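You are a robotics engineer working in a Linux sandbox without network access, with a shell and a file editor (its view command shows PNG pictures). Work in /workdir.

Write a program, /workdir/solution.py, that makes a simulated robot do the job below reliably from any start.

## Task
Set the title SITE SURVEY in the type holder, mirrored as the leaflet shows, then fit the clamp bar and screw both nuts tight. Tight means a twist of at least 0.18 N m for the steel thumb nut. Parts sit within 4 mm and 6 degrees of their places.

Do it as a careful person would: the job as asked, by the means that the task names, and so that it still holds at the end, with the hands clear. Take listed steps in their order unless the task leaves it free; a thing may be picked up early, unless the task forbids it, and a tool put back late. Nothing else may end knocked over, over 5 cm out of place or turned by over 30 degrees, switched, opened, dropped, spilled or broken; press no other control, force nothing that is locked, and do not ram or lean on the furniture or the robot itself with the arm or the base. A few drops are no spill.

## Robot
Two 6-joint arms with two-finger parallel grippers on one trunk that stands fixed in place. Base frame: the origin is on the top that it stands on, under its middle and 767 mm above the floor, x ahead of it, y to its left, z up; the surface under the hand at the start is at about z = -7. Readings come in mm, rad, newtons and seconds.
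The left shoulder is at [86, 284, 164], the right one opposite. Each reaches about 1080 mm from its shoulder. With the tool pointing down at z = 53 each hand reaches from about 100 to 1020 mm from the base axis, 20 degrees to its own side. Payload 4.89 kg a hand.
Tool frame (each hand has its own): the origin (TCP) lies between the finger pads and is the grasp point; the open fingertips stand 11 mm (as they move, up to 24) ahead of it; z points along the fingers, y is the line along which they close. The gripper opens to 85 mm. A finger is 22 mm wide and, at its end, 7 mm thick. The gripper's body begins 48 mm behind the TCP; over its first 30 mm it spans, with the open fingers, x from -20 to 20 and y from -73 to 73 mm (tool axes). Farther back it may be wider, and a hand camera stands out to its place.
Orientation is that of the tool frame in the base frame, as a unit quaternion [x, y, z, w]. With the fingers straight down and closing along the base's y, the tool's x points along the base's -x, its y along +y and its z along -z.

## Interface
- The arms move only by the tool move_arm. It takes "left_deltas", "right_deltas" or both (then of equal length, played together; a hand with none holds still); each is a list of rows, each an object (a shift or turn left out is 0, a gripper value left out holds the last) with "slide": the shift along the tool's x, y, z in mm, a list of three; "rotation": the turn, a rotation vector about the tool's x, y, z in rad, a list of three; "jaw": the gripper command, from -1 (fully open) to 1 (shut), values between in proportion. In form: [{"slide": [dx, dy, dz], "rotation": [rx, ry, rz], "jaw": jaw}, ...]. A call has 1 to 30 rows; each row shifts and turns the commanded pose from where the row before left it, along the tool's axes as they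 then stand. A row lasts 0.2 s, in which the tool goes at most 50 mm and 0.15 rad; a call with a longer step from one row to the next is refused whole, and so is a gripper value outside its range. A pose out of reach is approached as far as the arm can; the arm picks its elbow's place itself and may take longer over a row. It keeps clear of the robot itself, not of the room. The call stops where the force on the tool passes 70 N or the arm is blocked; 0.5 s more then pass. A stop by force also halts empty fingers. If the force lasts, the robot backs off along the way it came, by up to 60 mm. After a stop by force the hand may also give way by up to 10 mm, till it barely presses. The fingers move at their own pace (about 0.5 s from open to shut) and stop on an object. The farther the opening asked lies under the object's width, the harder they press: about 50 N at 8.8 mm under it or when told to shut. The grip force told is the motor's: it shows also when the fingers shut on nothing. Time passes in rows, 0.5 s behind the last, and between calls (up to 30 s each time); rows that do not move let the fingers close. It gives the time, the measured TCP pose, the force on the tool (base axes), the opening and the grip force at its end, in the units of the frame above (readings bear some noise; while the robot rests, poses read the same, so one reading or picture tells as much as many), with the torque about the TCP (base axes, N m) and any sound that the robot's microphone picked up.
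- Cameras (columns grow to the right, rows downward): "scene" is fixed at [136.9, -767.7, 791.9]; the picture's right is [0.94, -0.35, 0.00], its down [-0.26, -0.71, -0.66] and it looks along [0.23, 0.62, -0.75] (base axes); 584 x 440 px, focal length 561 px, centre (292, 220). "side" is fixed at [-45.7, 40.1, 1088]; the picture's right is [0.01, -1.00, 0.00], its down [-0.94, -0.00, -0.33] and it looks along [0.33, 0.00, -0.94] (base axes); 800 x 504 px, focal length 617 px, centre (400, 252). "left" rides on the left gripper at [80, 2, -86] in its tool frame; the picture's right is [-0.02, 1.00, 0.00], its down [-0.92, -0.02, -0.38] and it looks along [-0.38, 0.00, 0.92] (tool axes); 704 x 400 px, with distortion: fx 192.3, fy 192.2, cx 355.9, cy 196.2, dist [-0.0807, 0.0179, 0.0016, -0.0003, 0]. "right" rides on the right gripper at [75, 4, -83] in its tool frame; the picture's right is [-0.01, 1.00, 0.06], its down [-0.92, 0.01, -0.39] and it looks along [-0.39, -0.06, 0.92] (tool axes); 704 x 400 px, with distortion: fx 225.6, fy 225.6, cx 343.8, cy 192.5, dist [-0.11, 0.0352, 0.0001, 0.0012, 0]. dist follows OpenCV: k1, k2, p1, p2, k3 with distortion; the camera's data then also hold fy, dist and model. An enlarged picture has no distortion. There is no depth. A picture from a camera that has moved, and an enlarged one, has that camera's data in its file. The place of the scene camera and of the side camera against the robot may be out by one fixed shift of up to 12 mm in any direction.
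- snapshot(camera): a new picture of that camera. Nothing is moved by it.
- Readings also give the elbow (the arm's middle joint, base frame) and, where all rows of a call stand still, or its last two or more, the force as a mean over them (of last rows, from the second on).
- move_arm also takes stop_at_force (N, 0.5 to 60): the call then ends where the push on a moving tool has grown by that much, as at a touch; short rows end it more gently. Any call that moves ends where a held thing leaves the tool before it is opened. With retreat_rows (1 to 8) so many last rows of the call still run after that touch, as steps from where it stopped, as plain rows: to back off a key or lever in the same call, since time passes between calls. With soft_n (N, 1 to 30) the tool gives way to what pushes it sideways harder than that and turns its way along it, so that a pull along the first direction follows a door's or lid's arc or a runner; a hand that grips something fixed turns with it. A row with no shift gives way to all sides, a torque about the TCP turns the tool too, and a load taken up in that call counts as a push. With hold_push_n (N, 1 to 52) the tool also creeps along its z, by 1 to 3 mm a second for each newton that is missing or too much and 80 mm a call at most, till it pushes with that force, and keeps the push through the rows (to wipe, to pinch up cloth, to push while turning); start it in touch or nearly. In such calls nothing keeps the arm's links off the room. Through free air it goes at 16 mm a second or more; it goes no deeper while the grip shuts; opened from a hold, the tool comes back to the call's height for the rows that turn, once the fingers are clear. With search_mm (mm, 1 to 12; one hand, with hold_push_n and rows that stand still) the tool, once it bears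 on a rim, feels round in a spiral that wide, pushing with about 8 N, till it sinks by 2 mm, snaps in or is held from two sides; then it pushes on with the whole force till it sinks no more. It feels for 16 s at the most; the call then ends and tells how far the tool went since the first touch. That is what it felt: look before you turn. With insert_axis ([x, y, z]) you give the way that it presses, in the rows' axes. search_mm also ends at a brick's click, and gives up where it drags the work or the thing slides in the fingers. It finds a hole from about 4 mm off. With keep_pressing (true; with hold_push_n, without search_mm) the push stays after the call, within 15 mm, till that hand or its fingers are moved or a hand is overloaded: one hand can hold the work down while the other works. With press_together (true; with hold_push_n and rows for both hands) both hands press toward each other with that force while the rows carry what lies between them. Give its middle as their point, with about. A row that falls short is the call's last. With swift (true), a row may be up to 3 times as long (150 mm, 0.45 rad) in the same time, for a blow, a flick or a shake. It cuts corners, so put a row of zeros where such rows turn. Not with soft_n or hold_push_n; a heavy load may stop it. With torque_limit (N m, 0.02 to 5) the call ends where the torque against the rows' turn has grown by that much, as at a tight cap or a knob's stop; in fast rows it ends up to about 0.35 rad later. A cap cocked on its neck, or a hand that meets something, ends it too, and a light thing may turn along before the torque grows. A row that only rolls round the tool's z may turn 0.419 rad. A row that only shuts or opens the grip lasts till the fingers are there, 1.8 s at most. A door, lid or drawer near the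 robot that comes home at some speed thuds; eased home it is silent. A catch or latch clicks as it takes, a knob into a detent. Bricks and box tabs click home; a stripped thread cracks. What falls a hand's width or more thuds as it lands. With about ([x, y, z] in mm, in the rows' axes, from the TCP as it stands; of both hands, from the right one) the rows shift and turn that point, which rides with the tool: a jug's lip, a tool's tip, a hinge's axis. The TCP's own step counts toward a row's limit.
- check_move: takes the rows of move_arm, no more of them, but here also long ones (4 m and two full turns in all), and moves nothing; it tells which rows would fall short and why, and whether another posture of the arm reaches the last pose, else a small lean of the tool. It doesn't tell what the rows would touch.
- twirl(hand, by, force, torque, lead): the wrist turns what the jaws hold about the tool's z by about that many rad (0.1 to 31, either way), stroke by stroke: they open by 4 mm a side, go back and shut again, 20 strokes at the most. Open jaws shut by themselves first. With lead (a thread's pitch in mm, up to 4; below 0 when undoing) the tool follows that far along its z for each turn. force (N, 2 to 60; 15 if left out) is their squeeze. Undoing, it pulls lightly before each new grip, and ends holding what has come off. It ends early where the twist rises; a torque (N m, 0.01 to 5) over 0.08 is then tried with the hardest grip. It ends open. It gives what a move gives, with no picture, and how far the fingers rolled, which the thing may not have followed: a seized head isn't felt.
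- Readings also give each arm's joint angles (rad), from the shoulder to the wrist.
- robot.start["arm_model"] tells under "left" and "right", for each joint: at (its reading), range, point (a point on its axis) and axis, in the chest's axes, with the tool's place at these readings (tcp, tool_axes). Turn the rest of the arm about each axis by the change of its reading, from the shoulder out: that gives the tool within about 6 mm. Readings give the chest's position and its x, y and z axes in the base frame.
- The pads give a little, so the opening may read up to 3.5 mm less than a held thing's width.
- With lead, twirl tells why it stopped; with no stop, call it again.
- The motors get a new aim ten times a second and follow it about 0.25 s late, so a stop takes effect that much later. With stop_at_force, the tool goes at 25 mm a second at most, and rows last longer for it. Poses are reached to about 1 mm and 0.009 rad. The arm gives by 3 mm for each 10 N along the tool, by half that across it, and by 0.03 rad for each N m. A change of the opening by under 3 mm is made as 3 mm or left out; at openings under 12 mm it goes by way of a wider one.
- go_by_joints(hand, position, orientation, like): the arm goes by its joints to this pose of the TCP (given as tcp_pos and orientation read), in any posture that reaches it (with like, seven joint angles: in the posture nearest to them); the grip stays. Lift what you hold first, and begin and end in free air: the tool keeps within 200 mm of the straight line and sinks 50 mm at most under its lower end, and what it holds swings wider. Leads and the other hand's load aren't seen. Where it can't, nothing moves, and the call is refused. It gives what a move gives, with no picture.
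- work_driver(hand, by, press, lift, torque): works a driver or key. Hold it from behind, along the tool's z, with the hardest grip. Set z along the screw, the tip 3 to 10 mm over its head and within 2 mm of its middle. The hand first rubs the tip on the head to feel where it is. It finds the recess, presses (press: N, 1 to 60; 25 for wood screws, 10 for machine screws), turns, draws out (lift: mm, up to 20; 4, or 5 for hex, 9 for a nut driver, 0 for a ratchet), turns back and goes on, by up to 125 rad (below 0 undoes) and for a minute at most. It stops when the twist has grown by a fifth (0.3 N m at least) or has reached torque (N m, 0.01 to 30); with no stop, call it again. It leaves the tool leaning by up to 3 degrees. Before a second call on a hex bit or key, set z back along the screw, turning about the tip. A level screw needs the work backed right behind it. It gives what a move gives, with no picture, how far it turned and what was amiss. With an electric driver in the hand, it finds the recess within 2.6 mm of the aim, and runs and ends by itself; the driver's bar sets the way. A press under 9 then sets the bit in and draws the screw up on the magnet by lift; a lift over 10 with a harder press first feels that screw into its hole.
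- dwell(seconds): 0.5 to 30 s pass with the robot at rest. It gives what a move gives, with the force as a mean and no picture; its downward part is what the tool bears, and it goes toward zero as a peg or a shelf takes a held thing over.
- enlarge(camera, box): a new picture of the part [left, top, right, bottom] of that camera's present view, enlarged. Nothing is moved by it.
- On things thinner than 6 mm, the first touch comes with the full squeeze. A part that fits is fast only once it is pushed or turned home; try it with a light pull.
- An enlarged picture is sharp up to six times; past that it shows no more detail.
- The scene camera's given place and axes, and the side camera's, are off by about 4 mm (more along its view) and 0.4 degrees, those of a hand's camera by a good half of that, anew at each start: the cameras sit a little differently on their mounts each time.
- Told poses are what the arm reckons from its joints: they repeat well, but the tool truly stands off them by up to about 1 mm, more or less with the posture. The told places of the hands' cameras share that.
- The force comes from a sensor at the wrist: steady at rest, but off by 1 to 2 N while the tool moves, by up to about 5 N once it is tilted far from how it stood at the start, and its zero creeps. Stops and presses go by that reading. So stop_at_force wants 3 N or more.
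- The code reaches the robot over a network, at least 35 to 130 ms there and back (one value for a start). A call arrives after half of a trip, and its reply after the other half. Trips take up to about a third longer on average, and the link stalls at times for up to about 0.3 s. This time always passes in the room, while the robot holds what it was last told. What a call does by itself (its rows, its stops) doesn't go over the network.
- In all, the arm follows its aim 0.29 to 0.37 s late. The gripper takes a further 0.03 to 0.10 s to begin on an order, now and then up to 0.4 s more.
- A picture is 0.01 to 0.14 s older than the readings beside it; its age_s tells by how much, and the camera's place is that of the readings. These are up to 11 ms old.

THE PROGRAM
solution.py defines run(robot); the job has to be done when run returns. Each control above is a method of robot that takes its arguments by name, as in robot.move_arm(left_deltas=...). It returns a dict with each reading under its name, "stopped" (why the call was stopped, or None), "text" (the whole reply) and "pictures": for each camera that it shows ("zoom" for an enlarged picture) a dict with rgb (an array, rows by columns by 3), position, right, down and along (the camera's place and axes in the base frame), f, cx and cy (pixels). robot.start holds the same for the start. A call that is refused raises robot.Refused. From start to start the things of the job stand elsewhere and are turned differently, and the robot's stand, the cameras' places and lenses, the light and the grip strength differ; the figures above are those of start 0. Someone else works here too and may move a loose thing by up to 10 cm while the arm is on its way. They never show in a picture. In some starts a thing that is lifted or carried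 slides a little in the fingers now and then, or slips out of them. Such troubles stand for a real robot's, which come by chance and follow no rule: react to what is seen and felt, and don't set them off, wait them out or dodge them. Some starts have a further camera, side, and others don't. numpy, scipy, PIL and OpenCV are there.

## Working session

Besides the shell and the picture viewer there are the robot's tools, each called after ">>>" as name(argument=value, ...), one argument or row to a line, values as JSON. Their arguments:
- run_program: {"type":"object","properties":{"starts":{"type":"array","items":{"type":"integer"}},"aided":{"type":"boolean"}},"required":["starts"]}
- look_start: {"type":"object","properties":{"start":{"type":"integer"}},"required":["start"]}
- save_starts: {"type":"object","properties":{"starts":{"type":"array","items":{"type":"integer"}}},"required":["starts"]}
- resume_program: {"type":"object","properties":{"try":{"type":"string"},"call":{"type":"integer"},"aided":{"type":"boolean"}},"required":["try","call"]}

Start 0 reads:
time: 0.0
left_tcp_pos: [550.5, 377.5, 276.8]
left_orientation: [0.0, 1.0, 0.0, 0.0]
left_force: [0.0, 0.0, 0.0]
left_ft_torque: [0.0, 0.0, 0.0]
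left_finger_gap: 85.1
left_grasp_force: 0.0
left_joint angles: [-0.188, -0.028, 0.0, 1.778, 1.751, 1.571, -0.188]
left_elbow: [50.0, 411.1, 588.9]
right_tcp_pos: [554.9, -81.4, 313.2]
right_orientation: [0.0, 1.0, 0.0, 0.0]
right_force: [0.0, 0.0, 0.0]
right_ft_torque: [0.0, 0.0, 0.0]
right_finger_gap: 85.1
right_grasp_force: 0.1
right_joint angles: [0.374, 0.222, 0.0, 1.408, 1.63, 1.569, 0.374]
right_elbow: [144.0, -378.8, 579.1]
chest position: [0.3, 0.0, 163.9]
chest axes: [[1.0, 0.0, 0.0], [0.0, 1.0, 0.0], [0.0, 0.0, 1.0]]
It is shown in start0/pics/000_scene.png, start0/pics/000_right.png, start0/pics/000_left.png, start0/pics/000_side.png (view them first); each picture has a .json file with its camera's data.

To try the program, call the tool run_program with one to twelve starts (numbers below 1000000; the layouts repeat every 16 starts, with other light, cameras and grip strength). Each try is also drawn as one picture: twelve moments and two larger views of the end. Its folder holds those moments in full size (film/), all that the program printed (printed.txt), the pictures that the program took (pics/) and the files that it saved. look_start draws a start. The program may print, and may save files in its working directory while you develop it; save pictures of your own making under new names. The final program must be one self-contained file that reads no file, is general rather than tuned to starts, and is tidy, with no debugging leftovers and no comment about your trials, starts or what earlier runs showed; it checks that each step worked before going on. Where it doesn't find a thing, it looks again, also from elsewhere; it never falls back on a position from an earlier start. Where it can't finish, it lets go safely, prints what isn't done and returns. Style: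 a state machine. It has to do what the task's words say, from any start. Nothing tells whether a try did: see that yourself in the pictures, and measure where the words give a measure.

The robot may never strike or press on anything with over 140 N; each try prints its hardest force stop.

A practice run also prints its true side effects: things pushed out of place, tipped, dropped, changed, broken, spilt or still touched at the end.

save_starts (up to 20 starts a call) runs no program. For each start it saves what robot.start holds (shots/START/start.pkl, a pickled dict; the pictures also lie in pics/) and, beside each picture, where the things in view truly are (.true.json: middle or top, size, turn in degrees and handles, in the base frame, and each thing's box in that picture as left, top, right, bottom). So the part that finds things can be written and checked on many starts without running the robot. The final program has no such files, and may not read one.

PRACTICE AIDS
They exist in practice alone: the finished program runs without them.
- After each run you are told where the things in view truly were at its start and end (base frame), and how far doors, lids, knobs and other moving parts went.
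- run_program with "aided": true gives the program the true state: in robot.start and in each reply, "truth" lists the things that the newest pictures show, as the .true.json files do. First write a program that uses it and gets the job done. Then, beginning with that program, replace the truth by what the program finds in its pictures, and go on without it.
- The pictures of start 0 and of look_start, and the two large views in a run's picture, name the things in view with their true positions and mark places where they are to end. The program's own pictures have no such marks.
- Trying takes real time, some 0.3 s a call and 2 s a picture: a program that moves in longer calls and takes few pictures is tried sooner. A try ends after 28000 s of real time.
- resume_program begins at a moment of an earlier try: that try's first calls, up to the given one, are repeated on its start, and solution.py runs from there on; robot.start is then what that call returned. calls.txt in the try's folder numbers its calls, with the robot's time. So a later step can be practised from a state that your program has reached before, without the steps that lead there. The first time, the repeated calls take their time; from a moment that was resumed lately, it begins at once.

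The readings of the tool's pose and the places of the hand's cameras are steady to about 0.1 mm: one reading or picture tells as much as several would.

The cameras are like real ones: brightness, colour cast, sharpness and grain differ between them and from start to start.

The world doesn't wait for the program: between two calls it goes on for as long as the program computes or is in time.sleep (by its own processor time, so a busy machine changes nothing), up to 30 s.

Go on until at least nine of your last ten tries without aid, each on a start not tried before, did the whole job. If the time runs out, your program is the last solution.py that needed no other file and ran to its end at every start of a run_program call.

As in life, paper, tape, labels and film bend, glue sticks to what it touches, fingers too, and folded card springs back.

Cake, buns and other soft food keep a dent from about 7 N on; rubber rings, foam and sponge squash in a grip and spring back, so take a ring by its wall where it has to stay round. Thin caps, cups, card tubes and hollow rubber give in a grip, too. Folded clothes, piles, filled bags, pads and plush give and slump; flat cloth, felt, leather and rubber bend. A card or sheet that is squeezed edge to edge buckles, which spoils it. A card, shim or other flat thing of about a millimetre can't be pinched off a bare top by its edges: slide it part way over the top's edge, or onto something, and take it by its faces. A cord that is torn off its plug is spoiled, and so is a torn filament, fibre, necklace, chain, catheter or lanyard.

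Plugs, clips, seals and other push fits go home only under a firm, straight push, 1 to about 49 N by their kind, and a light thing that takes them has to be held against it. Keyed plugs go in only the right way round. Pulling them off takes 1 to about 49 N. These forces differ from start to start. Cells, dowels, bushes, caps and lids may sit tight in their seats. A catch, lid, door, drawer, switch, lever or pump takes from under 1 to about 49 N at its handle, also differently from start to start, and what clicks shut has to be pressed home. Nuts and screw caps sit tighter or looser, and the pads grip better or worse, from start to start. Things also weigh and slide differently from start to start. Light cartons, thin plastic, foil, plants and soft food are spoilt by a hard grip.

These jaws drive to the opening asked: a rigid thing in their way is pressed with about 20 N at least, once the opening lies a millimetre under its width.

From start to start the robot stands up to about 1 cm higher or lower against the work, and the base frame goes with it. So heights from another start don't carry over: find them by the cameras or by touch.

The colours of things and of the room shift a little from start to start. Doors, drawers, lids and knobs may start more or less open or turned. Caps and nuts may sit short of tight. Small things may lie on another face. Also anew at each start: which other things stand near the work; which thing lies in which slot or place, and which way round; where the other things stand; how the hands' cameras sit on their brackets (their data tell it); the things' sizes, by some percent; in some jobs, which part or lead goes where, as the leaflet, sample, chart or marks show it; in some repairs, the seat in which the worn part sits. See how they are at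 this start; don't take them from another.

```bash
cd /workdir; ls -laR . | head -50; cat start0/pics/*.json; nproc; free -g; python3 -c "import cv2,numpy,scipy;print(cv2.__version__,numpy.__version__,scipy.__version__)"
```

```text
.:
total 16
drwxr-xr-x  4 agent agent 4096 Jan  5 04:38 .
drwxr-xr-x 22 root  root  4096 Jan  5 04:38 ..
drwxr-xr-x  2 agent agent 4096 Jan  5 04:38 pics
drwxr-xr-x  3 agent agent 4096 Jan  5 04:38 start0

./pics:
total 8
drwxr-xr-x 2 agent agent 4096 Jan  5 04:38 .
drwxr-xr-x 4 agent agent 4096 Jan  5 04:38 ..

./start0:
total 12
drwxr-xr-x 3 agent agent 4096 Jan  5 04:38 .
drwxr-xr-x 4 agent agent 4096 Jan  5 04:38 ..
drwxr-xr-x 2 agent agent 4096 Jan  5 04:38 pics

./start0/pics:
total 1704
drwxr-xr-x 2 agent agent   4096 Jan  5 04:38 .
drwxr-xr-x 3 agent agent   4096 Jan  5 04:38 ..
-rw-r--r-- 1 agent agent    274 Jan  1  1970 000_left.json
-rw-r--r-- 1 agent agent 318874 Jan  1  1970 000_left.png
-rw-r--r-- 1 agent agent    269 Jan  1  1970 000_right.json
-rw-r--r-- 1 agent agent 348879 Jan  1  1970 000_right.png
-rw-r--r-- 1 agent agent    196 Jan  1  1970 000_scene.json
-rw-r--r-- 1 agent agent 391596 Jan  1  1970 000_scene.png
-rw-r--r-- 1 agent agent    190 Jan  1  1970 000_side.json
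-rw-r--r-- 1 agent agent 652472 Jan  1  1970 000_side.png
{"position": [469.5, 379.5, 362.3], "right": [0.0151, 0.9999, 0.0037], "down": [0.924, -0.0154, 0.3821], "along": [0.3821, -0.0022, -0.9242], "f": 192.3, "cx": 355.9, "cy": 196.2, "fy": 192.2, "dist": [-0.0807, 0.0179, 0.0016, -0.0003, 0], "model": "radial", "age_s": 0.041}{"position": [479.7, -77.7, 394.6], "right": [0.011, 0.9981, -0.0596], "down": [0.9228, 0.0129, 0.3849], "along": [0.385, -0.0591, -0.9211], "f": 225.6, "cx": 343.8, "cy": 192.5, "fy": 225.6, "dist": [-0.11, 0.0352, 0.0001, 0.0012, 0], "model": "radial", "age_s": 0.05}{"position": [136.9, -767.7, 791.9], "right": [0.9372, -0.3488, 0.0], "down": [-0.2628, -0.7062, -0.6574], "along": [0.2293, 0.6161, -0.7535], "f": 561.4, "cx": 292.0, "cy": 220.0, "age_s": 0.042}{"position": [-45.7, 40.1, 1088.0], "right": [0.005, -1.0, 0.0], "down": [-0.9431, -0.0047, -0.3325], "along": [0.3325, 0.0017, -0.9431], "f": 616.7, "cx": 400.0, "cy": 252.0, "age_s": 0.05}2
               total        used        free      shared  buff/cache   available
Mem:               3           0           3           0           0           3
Swap:              0           0           0
4.12.0 2.3.5 1.16.1
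```

View /workdir/start0/pics/000_scene.png

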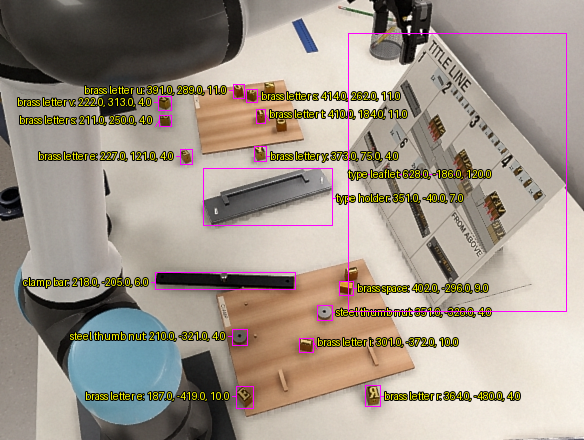

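View /workdir/start0/pics/000_side.png

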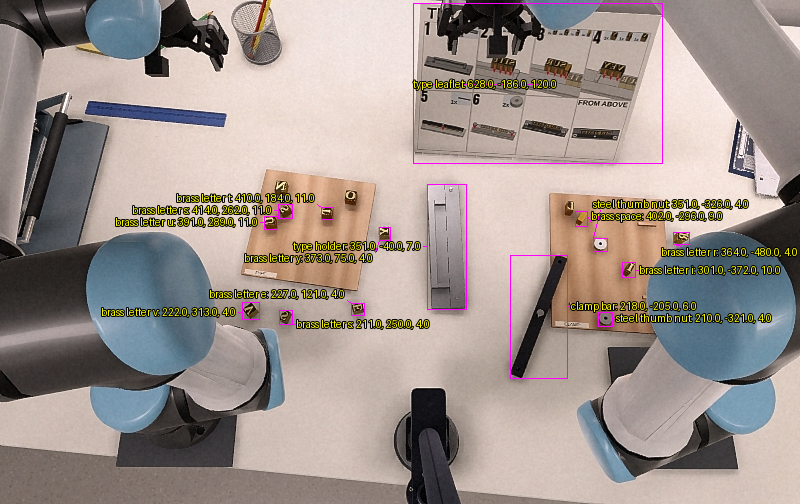

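View /workdir/start0/pics/000_right.png

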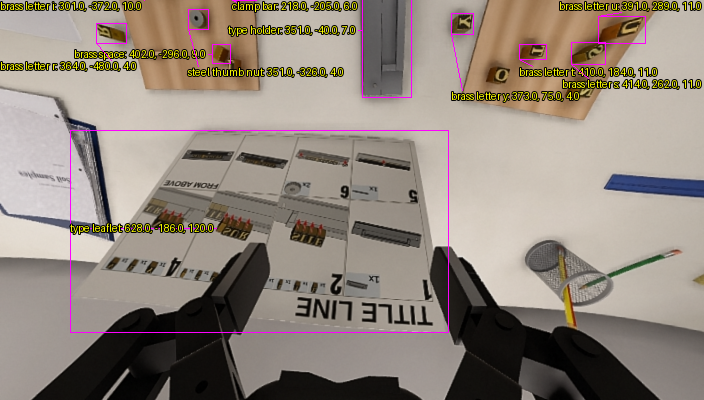

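View /workdir/start0/pics/000_left.png

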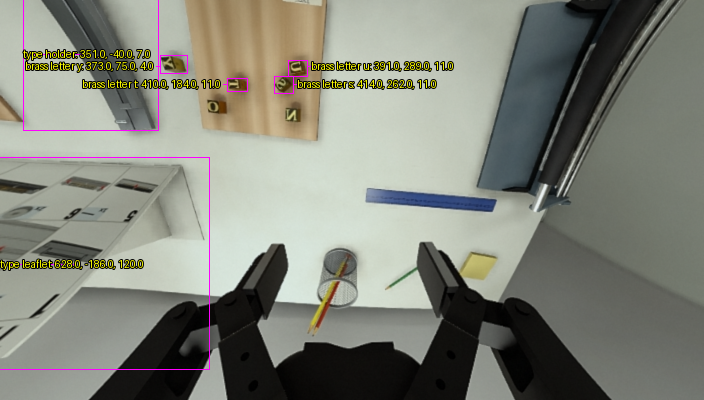

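>>> save_starts(
  starts=[0,1,2,3,4,5,6,7,8,9,10,11,12,13,14,15],
)

```text
shots/0: start.pkl, pics/000_scene.true.json, pics/000_right.true.json, pics/000_left.true.json, pics/000_side.true.json
shots/1: start.pkl, pics/000_scene.true.json, pics/000_right.true.json, pics/000_left.true.json, pics/000_side.true.json
shots/2: start.pkl, pics/000_scene.true.json, pics/000_right.true.json, pics/000_left.true.json, pics/000_side.true.json
shots/3: start.pkl, pics/000_scene.true.json, pics/000_right.true.json, pics/000_left.true.json, pics/000_side.true.json
shots/4: start.pkl, pics/000_scene.true.json, pics/000_right.true.json, pics/000_left.true.json, pics/000_side.true.json
shots/5: start.pkl, pics/000_scene.true.json, pics/000_right.true.json, pics/000_left.true.json, pics/000_side.true.json
shots/6: start.pkl, pics/000_scene.true.json, pics/000_right.true.json, pics/000_left.true.json, pics/000_side.true.json
shots/7: start.pkl, pics/000_scene.true.json, pics/000_right.true.json, pics/000_left.true.json, pics/000_side.true.json
shots/8: start.pkl, pics/000_scene.true.json, pics/000_right.true.json, pics/000_left.true.json, pics/000_side.true.json
shots/9: start.pkl, pics/000_scene.true.json, pics/000_right.true.json, pics/000_left.true.json, pics/000_side.true.json
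shots/10: start.pkl, pics/000_scene.true.json, pics/000_right.true.json, pics/000_left.true.json, pics/000_side.true.json
shots/11: start.pkl, pics/000_scene.true.json, pics/000_right.true.json, pics/000_left.true.json, pics/000_side.true.json
shots/12: start.pkl, pics/000_scene.true.json, pics/000_right.true.json, pics/000_left.true.json, pics/000_side.true.json
shots/13: start.pkl, pics/000_scene.true.json, pics/000_right.true.json, pics/000_left.true.json, pics/000_side.true.json
shots/14: start.pkl, pics/000_scene.true.json, pics/000_right.true.json, pics/000_left.true.json, pics/000_side.true.json
shots/15: start.pkl, pics/000_scene.true.json, pics/000_right.true.json, pics/000_left.true.json, pics/000_side.true.json
```

```bash
cd /workdir; ls shots/0/pics; cat shots/0/pics/000_side.true.json; echo; python3 -c "
import pickle
d=pickle.load(open('shots/0/start.pkl','rb'))
for k,v in d.items():
    if k!='pictures': print(k,v)
for k,v in d['pictures'].items(): print(k,{a:(b if a!='rgb' else b.shape) for a,b in v.items()})
"
```

```text
000_left.json
000_left.png
000_left.true.json
000_right.json
000_right.png
000_right.true.json
000_scene.json
000_scene.png
000_scene.true.json
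000_side.json
000_side.png
000_side.true.json
{"time_s": 0.0, "things": [{"name": "type holder", "centre": [351.0, -40.0, 7.0], "size": [246.0, 61.0, 27.0], "yaw": 1.0, "tilt": 0, "foot_top_z": [-7.0, 21.0], "box": [427, 184, 466, 309]}, {"name": "brass letter s", "centre": [211.0, 250.0, 4.0], "size": [12.0, 20.0, 22.0], "yaw": 68.0, "tilt": 0, "foot_top_z": [-7.0, 16.0], "box": [279, 310, 292, 324]}, {"name": "brass letter i", "centre": [301.0, -372.0, 10.0], "size": [10.0, 20.0, 22.0], "yaw": 57.0, "tilt": 0, "foot_top_z": [-1.0, 21.0], "box": [622, 262, 635, 277]}, {"name": "brass letter t", "centre": [410.0, 184.0, 11.0], "size": [14.0, 20.0, 22.0], "yaw": -3.0, "tilt": 0, "foot_top_z": [0.0, 22.0], "box": [321, 207, 333, 219]}, {"name": "brass letter e", "centre": [227.0, 121.0, 4.0], "size": [13.0, 20.0, 22.0], "yaw": 14.0, "tilt": 0, "foot_top_z": [-7.0, 16.0], "box": [351, 303, 364, 315]}, {"name": "brass space", "centre": [402.0, -296.0, 9.0], "size": [11.0, 20.0, 19.0], "yaw": 56.0, "tilt": 0, "foot_top_z": [-1.0, 18.0], "box": [575, 211, 587, 226]}, {"name": "brass letter s", "centre": [414.0, 262.0, 11.0], "size": [12.0, 20.0, 22.0], "yaw": 35.0, "tilt": 0, "foot_top_z": [0.0, 22.0], "box": [278, 204, 292, 218]}, {"name": "brass letter u", "centre": [391.0, 289.0, 11.0], "size": [16.0, 20.0, 22.0], "yaw": 8.0, "tilt": 0, "foot_top_z": [0.0, 22.0], "box": [264, 216, 277, 229]}, {"name": "brass letter r", "centre": [364.0, -480.0, 4.0], "size": [15.0, 20.0, 22.0], "yaw": -12.0, "tilt": 0, "foot_top_z": [-7.0, 16.0], "box": [673, 232, 689, 244]}, {"name": "brass letter v", "centre": [222.0, 313.0, 4.0], "size": [17.0, 20.0, 22.0], "yaw": 40.0, "tilt": 0, "foot_top_z": [-7.0, 16.0], "box": [242, 302, 259, 319]}, {"name": "brass letter e", "centre": [187.0, -419.0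, 10.0], "size": [13.0, 20.0, 22.0], "yaw": -156.0, "tilt": 0, "foot_top_z": [-1.0, 21.0]}, {"name": "brass letter y", "centre": [373.0, 75.0, 4.0], "size": [18.0, 20.0, 22.0], "yaw": 2.0, "tilt": 0, "foot_top_z": [-7.0, 16.0], "box": [379, 227, 390, 240]}, {"name": "clamp bar", "centre": [218.0, -205.0, 6.0], "size": [238.0, 22.0, 18.0], "yaw": -24.0, "tilt": 4, "foot_top_z": [-7.0, 20.0], "box": [510, 255, 567, 378]}, {"name": "steel thumb nut", "centre": [351.0, -326.0, 4.0], "size": [23.0, 23.0, 11.0], "yaw": 63.0, "tilt": 0, "foot_top_z": [-1.0, 10.0], "box": [593, 238, 607, 251]}, {"name": "steel thumb nut", "centre": [210.0, -321.0, 4.0], "size": [23.0, 23.0, 11.0], "yaw": 116.0, "tilt": 0, "foot_top_z": [-1.0, 10.0], "box": [598, 312, 612, 326]}, {"name": "type leaflet", "centre": [628.0, -186.0, 120.0], "size": [402.0, 184.0, 254.0], "yaw": -93.0, "tilt": 0, "foot_top_z": [-7.0, 247.0], "box": [413, 3, 662, 163]}]}
stopped None
text time: 0.0
left_tcp_pos: [550.5, 377.5, 276.8]
left_orientation: [0.0, 1.0, 0.0, 0.0]
left_force: [0.0, 0.0, 0.0]
left_ft_torque: [0.0, 0.0, 0.0]
left_finger_gap: 85.1
left_grasp_force: 0.0
left_joint angles: [-0.188, -0.028, 0.0, 1.778, 1.751, 1.571, -0.188]
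left_elbow: [50.0, 411.1, 588.9]
right_tcp_pos: [554.9, -81.4, 313.2]
right_orientation: [0.0, 1.0, 0.0, 0.0]
right_force: [0.0, 0.0, 0.0]
right_ft_torque: [0.0, 0.0, 0.0]
right_finger_gap: 85.1
right_grasp_force: 0.1
right_joint angles: [0.374, 0.222, 0.0, 1.408, 1.63, 1.569, 0.374]
right_elbow: [144.0, -378.8, 579.1]
chest position: [0.3, 0.0, 163.9]
chest axes: [[1.0, 0.0, 0.0], [0.0, 1.0, 0.0], [0.0, 0.0, 1.0]]
time 0.0
left_tcp_pos [550.5, 377.5, 276.8]
left_orientation [0.0, 1.0, 0.0, 0.0]
left_force [0.0, 0.0, 0.0]
left_ft_torque [0.0, 0.0, 0.0]
left_finger_gap 85.1
left_grasp_force 0.0
left_joint angles [-0.188, -0.028, 0.0, 1.778, 1.751, 1.571, -0.188]
left_elbow [50.0, 411.1, 588.9]
right_tcp_pos [554.9, -81.4, 313.2]
right_orientation [0.0, 1.0, 0.0, 0.0]
right_force [0.0, 0.0, 0.0]
right_ft_torque [0.0, 0.0, 0.0]
right_finger_gap 85.1
right_grasp_force 0.1
right_joint angles [0.374, 0.222, 0.0, 1.408, 1.63, 1.569, 0.374]
right_elbow [144.0, -378.8, 579.1]
chest position [0.3, 0.0, 163.9]
chest axes [[1.0, 0.0, 0.0], [0.0, 1.0, 0.0], [0.0, 0.0, 1.0]]
arm_model {'left': {'at': [-0.18902, -0.02793, 0.0, 1.77849, 1.75074, 1.57132, -0.18867], 'range': [[-2.96706, 2.96706], [-1.65806, 1.95477], [0.0, 0.0], [0.03491, 2.86234], [-1.15192, 4.76475], [-2.96706, 2.96706], [-3.05433, 3.05433]], 'point': [[60.0, 420.0, 0.0], [85.9, 284.5, 0.0], [85.9, 284.5, 0.0], [49.7, 410.9, 424.9], [428.5, 483.4, 354.8], [452.3, 358.6, 354.8], [550.6, 377.5, 254.8]], 'axis': [[0.0, 0.0, -1.0], [-0.1879, 0.9822, 0.0], [0.0, 0.0, 0.0], [-0.1879, 0.9822, 0.0], [0.1879, -0.9822, 0.0], [0.9822, 0.1879, 0.0001], [0.0, -0.0005, 1.0]], 'slides': [False, False, False, False, False, False, False], 'tcp': [550.6, 377.5, 112.7], 'tool_axes': [[-1.0, -0.0004, 0.0], [-0.0004, 1.0, 0.0005], [0.0, 0.0005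, -1.0]]}, 'right': {'at': [0.37402, 0.22131, 0.0, 1.40883, 1.62996, 1.56975, 0.37367], 'range': [[-2.96706, 2.96706], [-1.65806, 1.95477], [0.0, 0.0], [0.03491, 2.86234], [-1.15192, 4.76475], [-2.96706, 2.96706], [-3.05433, 3.05433]], 'point': [[60.0, -420.0, 0.0], [9.6, -291.5, 0.0], [9.6, -291.5, 0.0], [144.3, -379.4, 414.7], [508.6, -236.5, 391.4], [462.2, -118.2, 391.4], [555.2, -81.6, 291.3]], 'axis': [[0.0, 0.0, 1.0], [-0.3653, 0.9309, 0.0], [0.0, 0.0, 0.0], [-0.3653, 0.9309, 0.0], [0.3653, -0.9309, 0.0], [-0.9309, -0.3653, 0.0004], [-0.0007, 0.0008, -1.0]], 'slides': [False, False, False, False, False, False, False], 'tcp': [555.1, -81.5, 149.3], 'tool_axes': [[-1.0, -0.0003, 0.0007], [-0.0003, 1.0, 0.0008], [-0.0007, 0.0008, -1.0]]}}
scene {'position': array([ 136.9, -767.7,  791.9]), 'right': array([ 0.9372, -0.3488,  0.    ]), 'down': array([-0.2628, -0.7062, -0.6574]), 'along': array([ 0.2293,  0.6161, -0.7535]), 'f': 561.4, 'cx': 292.0, 'cy': 220.0, 'age_s': 0.042, 'rgb': (440, 584, 3)}
right {'position': array([479.7, -77.7, 394.6]), 'right': array([ 0.011 ,  0.9981, -0.0596]), 'down': array([0.9228, 0.0129, 0.3849]), 'along': array([ 0.385 , -0.0591, -0.9211]), 'f': 225.6, 'cx': 343.8, 'cy': 192.5, 'fy': 225.6, 'dist': array([-1.10e-01,  3.52e-02,  1.00e-04,  1.20e-03,  0.00e+00]), 'model': 'radial', 'age_s': 0.05, 'rgb': (400, 704, 3)}
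left {'position': array([469.5, 379.5, 362.3]), 'right': array([0.0151, 0.9999, 0.0037]), 'down': array([ 0.924 , -0.0154,  0.3821]), 'along': array([ 0.3821, -0.0022, -0.9242]), 'f': 192.3, 'cx': 355.9, 'cy': 196.2, 'fy': 192.2, 'dist': array([-0.0807,  0.0179,  0.0016, -0.0003,  0.    ]), 'model': 'radial', 'age_s': 0.041, 'rgb': (400, 704, 3)}
side {'position': array([ -45.7,   40.1, 1088. ]), 'right': array([ 0.005, -1.   ,  0.   ]), 'down': array([-0.9431, -0.0047, -0.3325]), 'along': array([ 0.3325,  0.0017, -0.9431]), 'f': 616.7, 'cx': 400.0, 'cy': 252.0, 'age_s': 0.05, 'rgb': (504, 800, 3)}
```

```bash
cd /workdir; python3 -c "
import cv2,numpy as np
for k in range(4):
    ims=[cv2.imread(f'shots/{i}/pics/000_side.png') for i in range(4*k,4*k+4)]
    print([i.shape for i in ims])
    ims=[cv2.resize(i,(800,504)) for i in ims]
    cv2.imwrite(f'pics/m{k}.png',np.vstack([np.hstack(ims[:2]),np.hstack(ims[2:])]))
"
```

```text
[(504, 800, 3), (504, 800, 3), (504, 800, 3), (504, 800, 3)]
[(504, 800, 3), (504, 800, 3), (504, 800, 3), (504, 800, 3)]
[(504, 800, 3), (504, 800, 3), (504, 800, 3), (504, 800, 3)]
[(504, 800, 3), (504, 800, 3), (504, 800, 3), (504, 800, 3)]
```

View /workdir/pics/m0.png

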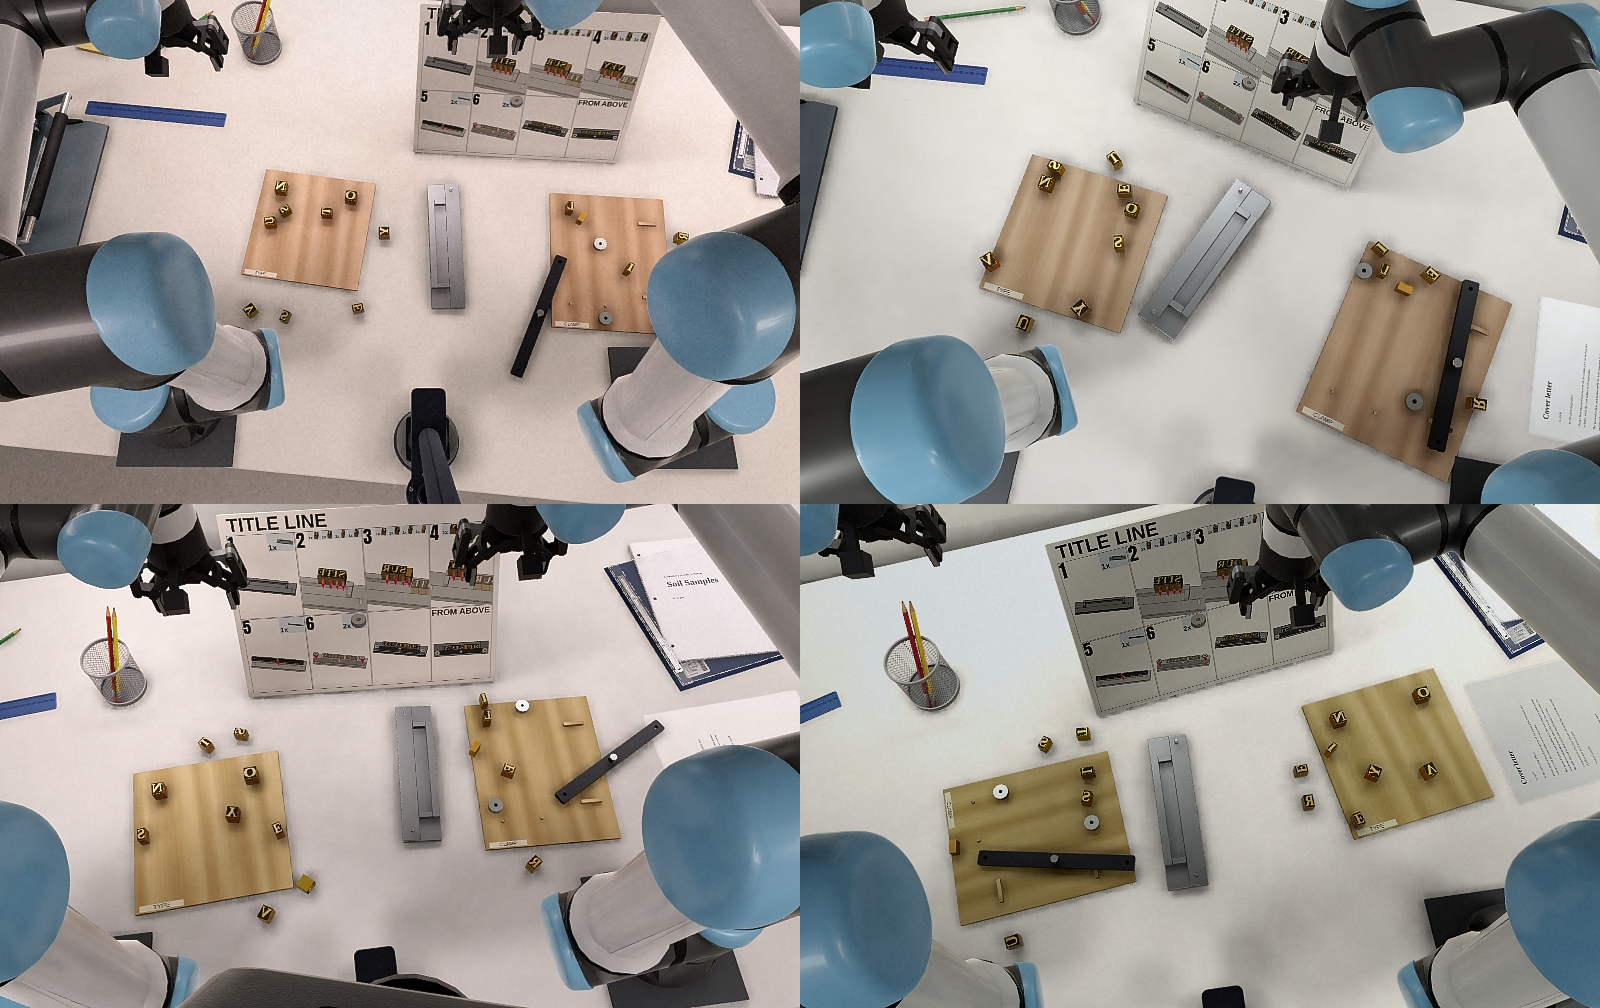

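View /workdir/pics/m1.png

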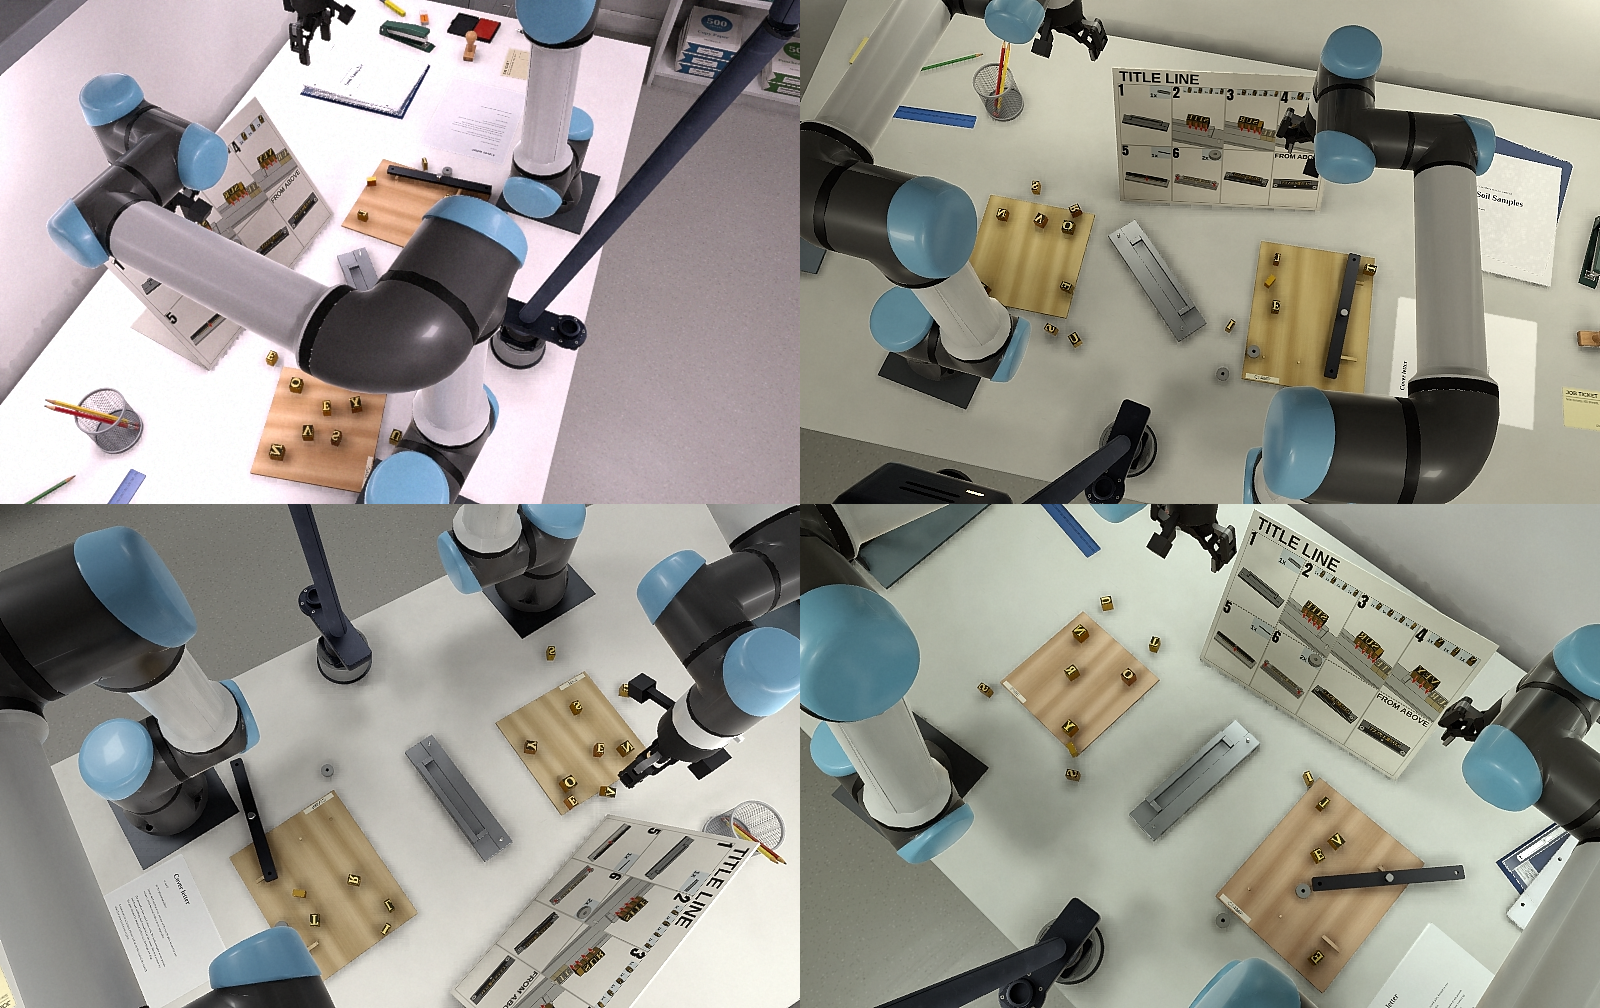

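View /workdir/pics/m2.png

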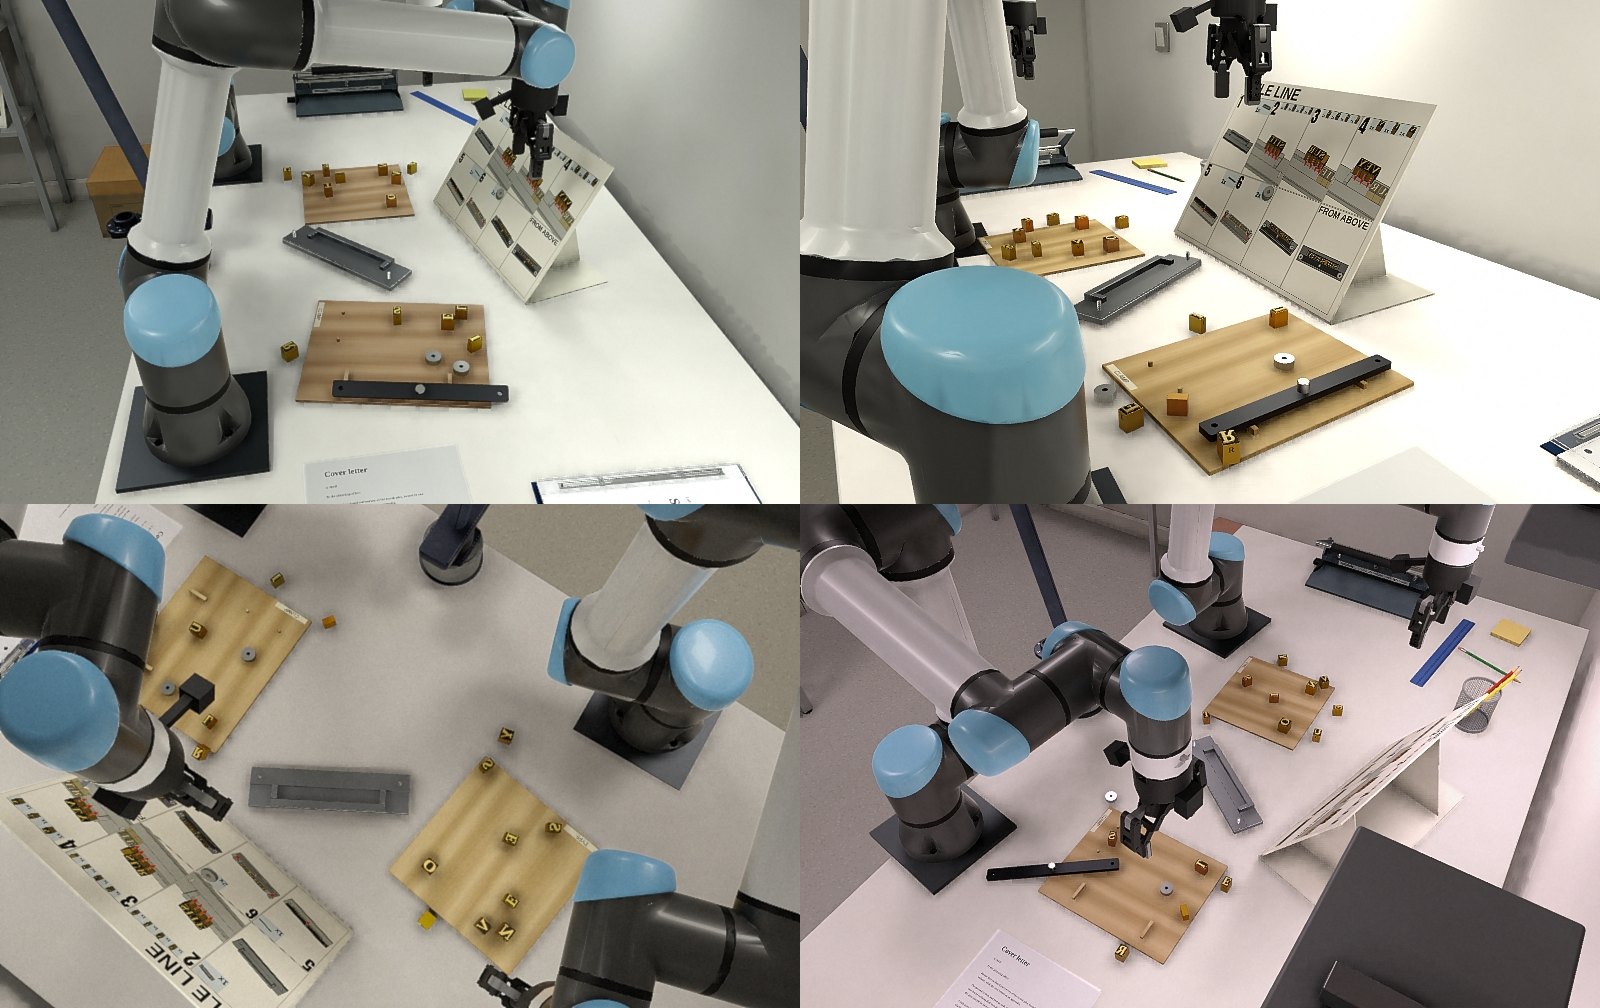

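View /workdir/pics/m3.png

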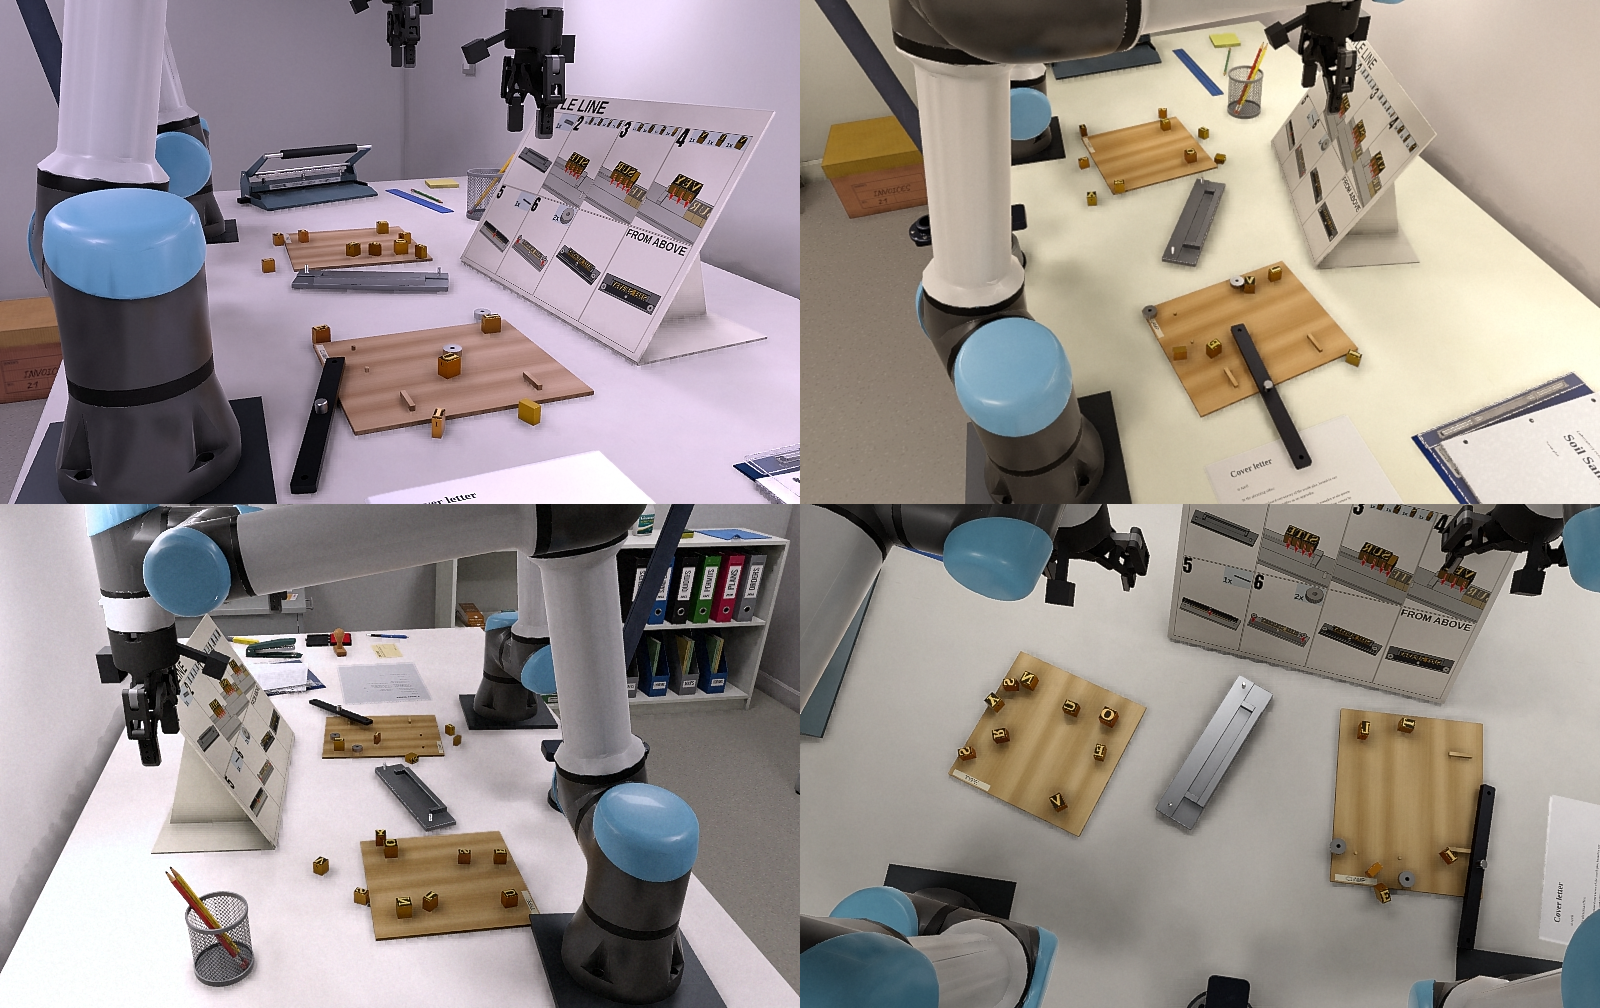

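```bash
cd /workdir; cat > tr.py <<'E'
import json,glob,pickle
def things(s):
    out={}
    for f in glob.glob(f'shots/{s}/pics/*.true.json'):
        for t in json.load(open(f))['things']:
            out[(t['name'],tuple(t['centre']))]=t
    return [out[k] for k in sorted(out)]
if __name__=='__main__':
  import numpy as np
  L=[]
  for s in range(16):
    d=pickle.load(open(f'shots/{s}/start.pkl','rb'))
    T=things(s)
    print(s,len(T),d['left_tcp_pos'],d['right_tcp_pos'],d['pictures']['left']['f'],d['pictures']['right']['f'],d['pictures']['left']['rgb'].shape,d['pictures']['scene']['position'])
    for t in T:
        if t['name'] in('type holder','clamp bar','type leaflet') or t['tilt']>0: print('    ',t['name'][-7:],t['centre'],t['size'],t['yaw'],t['tilt'],t['foot_top_z'])
        if 'brass' in t['name'] or 'nut' in t['name']: L.append(t['centre'])
  L=np.array(L);print(L.min(0),L.max(0))
E
python3 tr.py
cat > solution.py <<'E'
def run(robot):
    for box in ([410,0,540,100],[530,0,665,100],[410,90,520,165],[515,90,635,165],[400,175,500,320],[568,115,625,155]):
        r=robot.enlarge(camera="side",box=box)
        print(r['text']); p=r['pictures']['zoom']; print({k:(v if k!='rgb' else v.shape) for k,v in p.items()})
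    r=robot.enlarge(camera="right",box=[170,130,300,200])
    p=r['pictures']['zoom']; print({k:(v if k!='rgb' else v.shape) for k,v in p.items()})
    r=robot.enlarge(camera="right",box=[0,0,704,400])
    p=r['pictures']['zoom']; print({k:(v if k!='rgb' else v.shape) for k,v in p.items()})
    r=robot.move_arm(left_deltas=[{"slide":[10,0,0]}])
    print(r['text'], r.keys(), r['pictures'].keys())
    print(robot.check_move(left_deltas=[{"slide":[500,0,0]}]))
    print([a for a in dir(robot) if not a.startswith('_')])
E
```

```text
0 16 [550.5, 377.5, 276.8] [554.9, -81.4, 313.2] 192.3 225.6 (400, 704, 3) [ 136.9 -767.7  791.9]
     amp bar [218.0, -205.0, 6.0] [238.0, 22.0, 18.0] -24.0 4 [-7.0, 20.0]
      holder [351.0, -40.0, 7.0] [246.0, 61.0, 27.0] 1.0 0 [-7.0, 21.0]
     leaflet [628.0, -186.0, 120.0] [402.0, 184.0, 254.0] -93.0 0 [-7.0, 247.0]
1 16 [516.2, 509.3, 284.8] [560.7, -25.6, 255.9] 232.5 251.4 (400, 704, 3) [ 459.3 -684.8  708.2]
     amp bar [295.0, -305.0, 18.0] [268.0, 25.0, 21.0] 174.0 0 [8.0, 29.0]
      holder [393.0, 100.0, 9.0] [277.0, 69.0, 31.0] 155.0 0 [-6.0, 25.0]
     leaflet [684.0, 60.0, 118.0] [393.0, 180.0, 248.0] -103.0 0 [-6.0, 242.0]
2 16 [530.1, 184.1, 275.6] [509.4, -234.3, 298.9] 188.7 218.4 (400, 704, 3) [ -10.5 -815.4  706.3]
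     etter u [201.0, 93.0, 2.0] [16.0, 20.0, 22.0] -129.0 90 [-6.0, 10.0]
     amp bar [346.0, -420.0, 8.0] [235.0, 22.0, 18.0] 120.0 3 [-6.0, 22.0]
      holder [369.0, -101.0, 7.0] [243.0, 61.0, 27.0] 176.0 0 [-6.0, 21.0]
3 16 [618.2, 329.9, 329.0] [541.0, -147.4, 242.5] 208.0 224.6 (400, 704, 3) [  21.8 -729.9  637.8]
     amp bar [292.0, 218.0, 12.0] [240.0, 22.0, 19.0] 80.0 2 [-2.0, 26.0]
      holder [349.0, 26.0, 6.0] [247.0, 62.0, 28.0] 1.0 0 [-8.0, 20.0]
     leaflet [653.0, -54.0, 124.0] [417.0, 191.0, 264.0] -81.0 0 [-8.0, 256.0]
4 16 [553.0, 228.4, 328.7] [593.1, -320.4, 310.1] 211.9 234.7 (400, 704, 3) [533.8 702.1 643.2]
     amp bar [307.0, -339.0, 17.0] [254.0, 24.0, 20.0] -172.0 0 [7.0, 27.0]
      holder [314.0, 27.0, 8.0] [262.0, 66.0, 29.0] -46.0 0 [-6.0, 23.0]
     leaflet [614.0, 65.0, 137.0] [453.0, 208.0, 286.0] -95.0 0 [-6.0, 280.0]
5 16 [620.3, 336.2, 284.0] [537.6, -157.9, 328.8] 202.7 208.4 (400, 704, 3) [ 173.8 -717.1  690.8]
     amp bar [388.0, -309.0, 17.0] [264.0, 24.0, 20.0] 5.0 0 [7.0, 27.0]
     pencil [615.0, 537.0, 73.0] [181.0, 8.0, 8.0] -13.0 69 [-4.0, 151.0]
      holder [331.0, 72.0, 8.0] [272.0, 68.0, 30.0] -126.0 0 [-7.0, 24.0]
6 16 [516.2, 219.0, 260.7] [620.8, -331.1, 316.8] 200.6 240.4 (400, 704, 3) [  44.7   76.2 1060.9]
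     etter v [503.0, 252.0, 12.0] [17.0, 20.0, 23.0] 135.0 19 [-3.0, 27.0]
     amp bar [186.0, -308.0, 14.0] [241.0, 22.0, 19.0] 168.0 3 [-2.0, 30.0]
      holder [356.0, 22.0, 11.0] [249.0, 62.0, 28.0] -179.0 0 [-2.0, 25.0]
7 16 [611.6, 185.8, 238.4] [546.9, -344.8, 273.2] 232.9 234.0 (400, 704, 3) [  78.5 -788.2  716.2]
     amp bar [403.0, -366.0, 16.0] [255.0, 24.0, 20.0] -50.0 4 [-1.0, 32.0]
      holder [360.0, 3.0, 8.0] [264.0, 66.0, 29.0] -11.0 0 [-7.0, 22.0]
8 16 [535.2, 285.8, 245.4] [626.6, -147.9, 244.3] 235.2 208.5 (400, 704, 3) [  80.1  147.9 1020. ]
     amp bar [390.0, -422.0, 14.0] [268.0, 25.0, 21.0] 167.0 31 [-2.0, 29.0]
      holder [318.0, -25.0, 7.0] [277.0, 69.0, 31.0] -46.0 0 [-8.0, 23.0]
     leaflet [667.0, -16.0, 117.0] [397.0, 182.0, 251.0] -77.0 0 [-8.0, 243.0]
9 16 [315.3, 731.0, 271.9] [474.5, 18.7, 290.9] 235.8 225.4 (400, 704, 3) [717.9 617.1 963.6]
     amp bar [380.0, -317.0, 21.0] [253.0, 24.0, 20.0] 8.0 0 [11.0, 31.0]Traceback (most recent call last):
  File "/workdir/tr.py", line 16, in <module>
    if t['name'] in('type holder','clamp bar','type leaflet') or t['tilt']>0: print('    ',t['name'][-7:],t['centre'],t['size'],t['yaw'],t['tilt'],t['foot_top_z'])
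                                                                 ~^^^^^^^^
KeyError: 'tilt'
```

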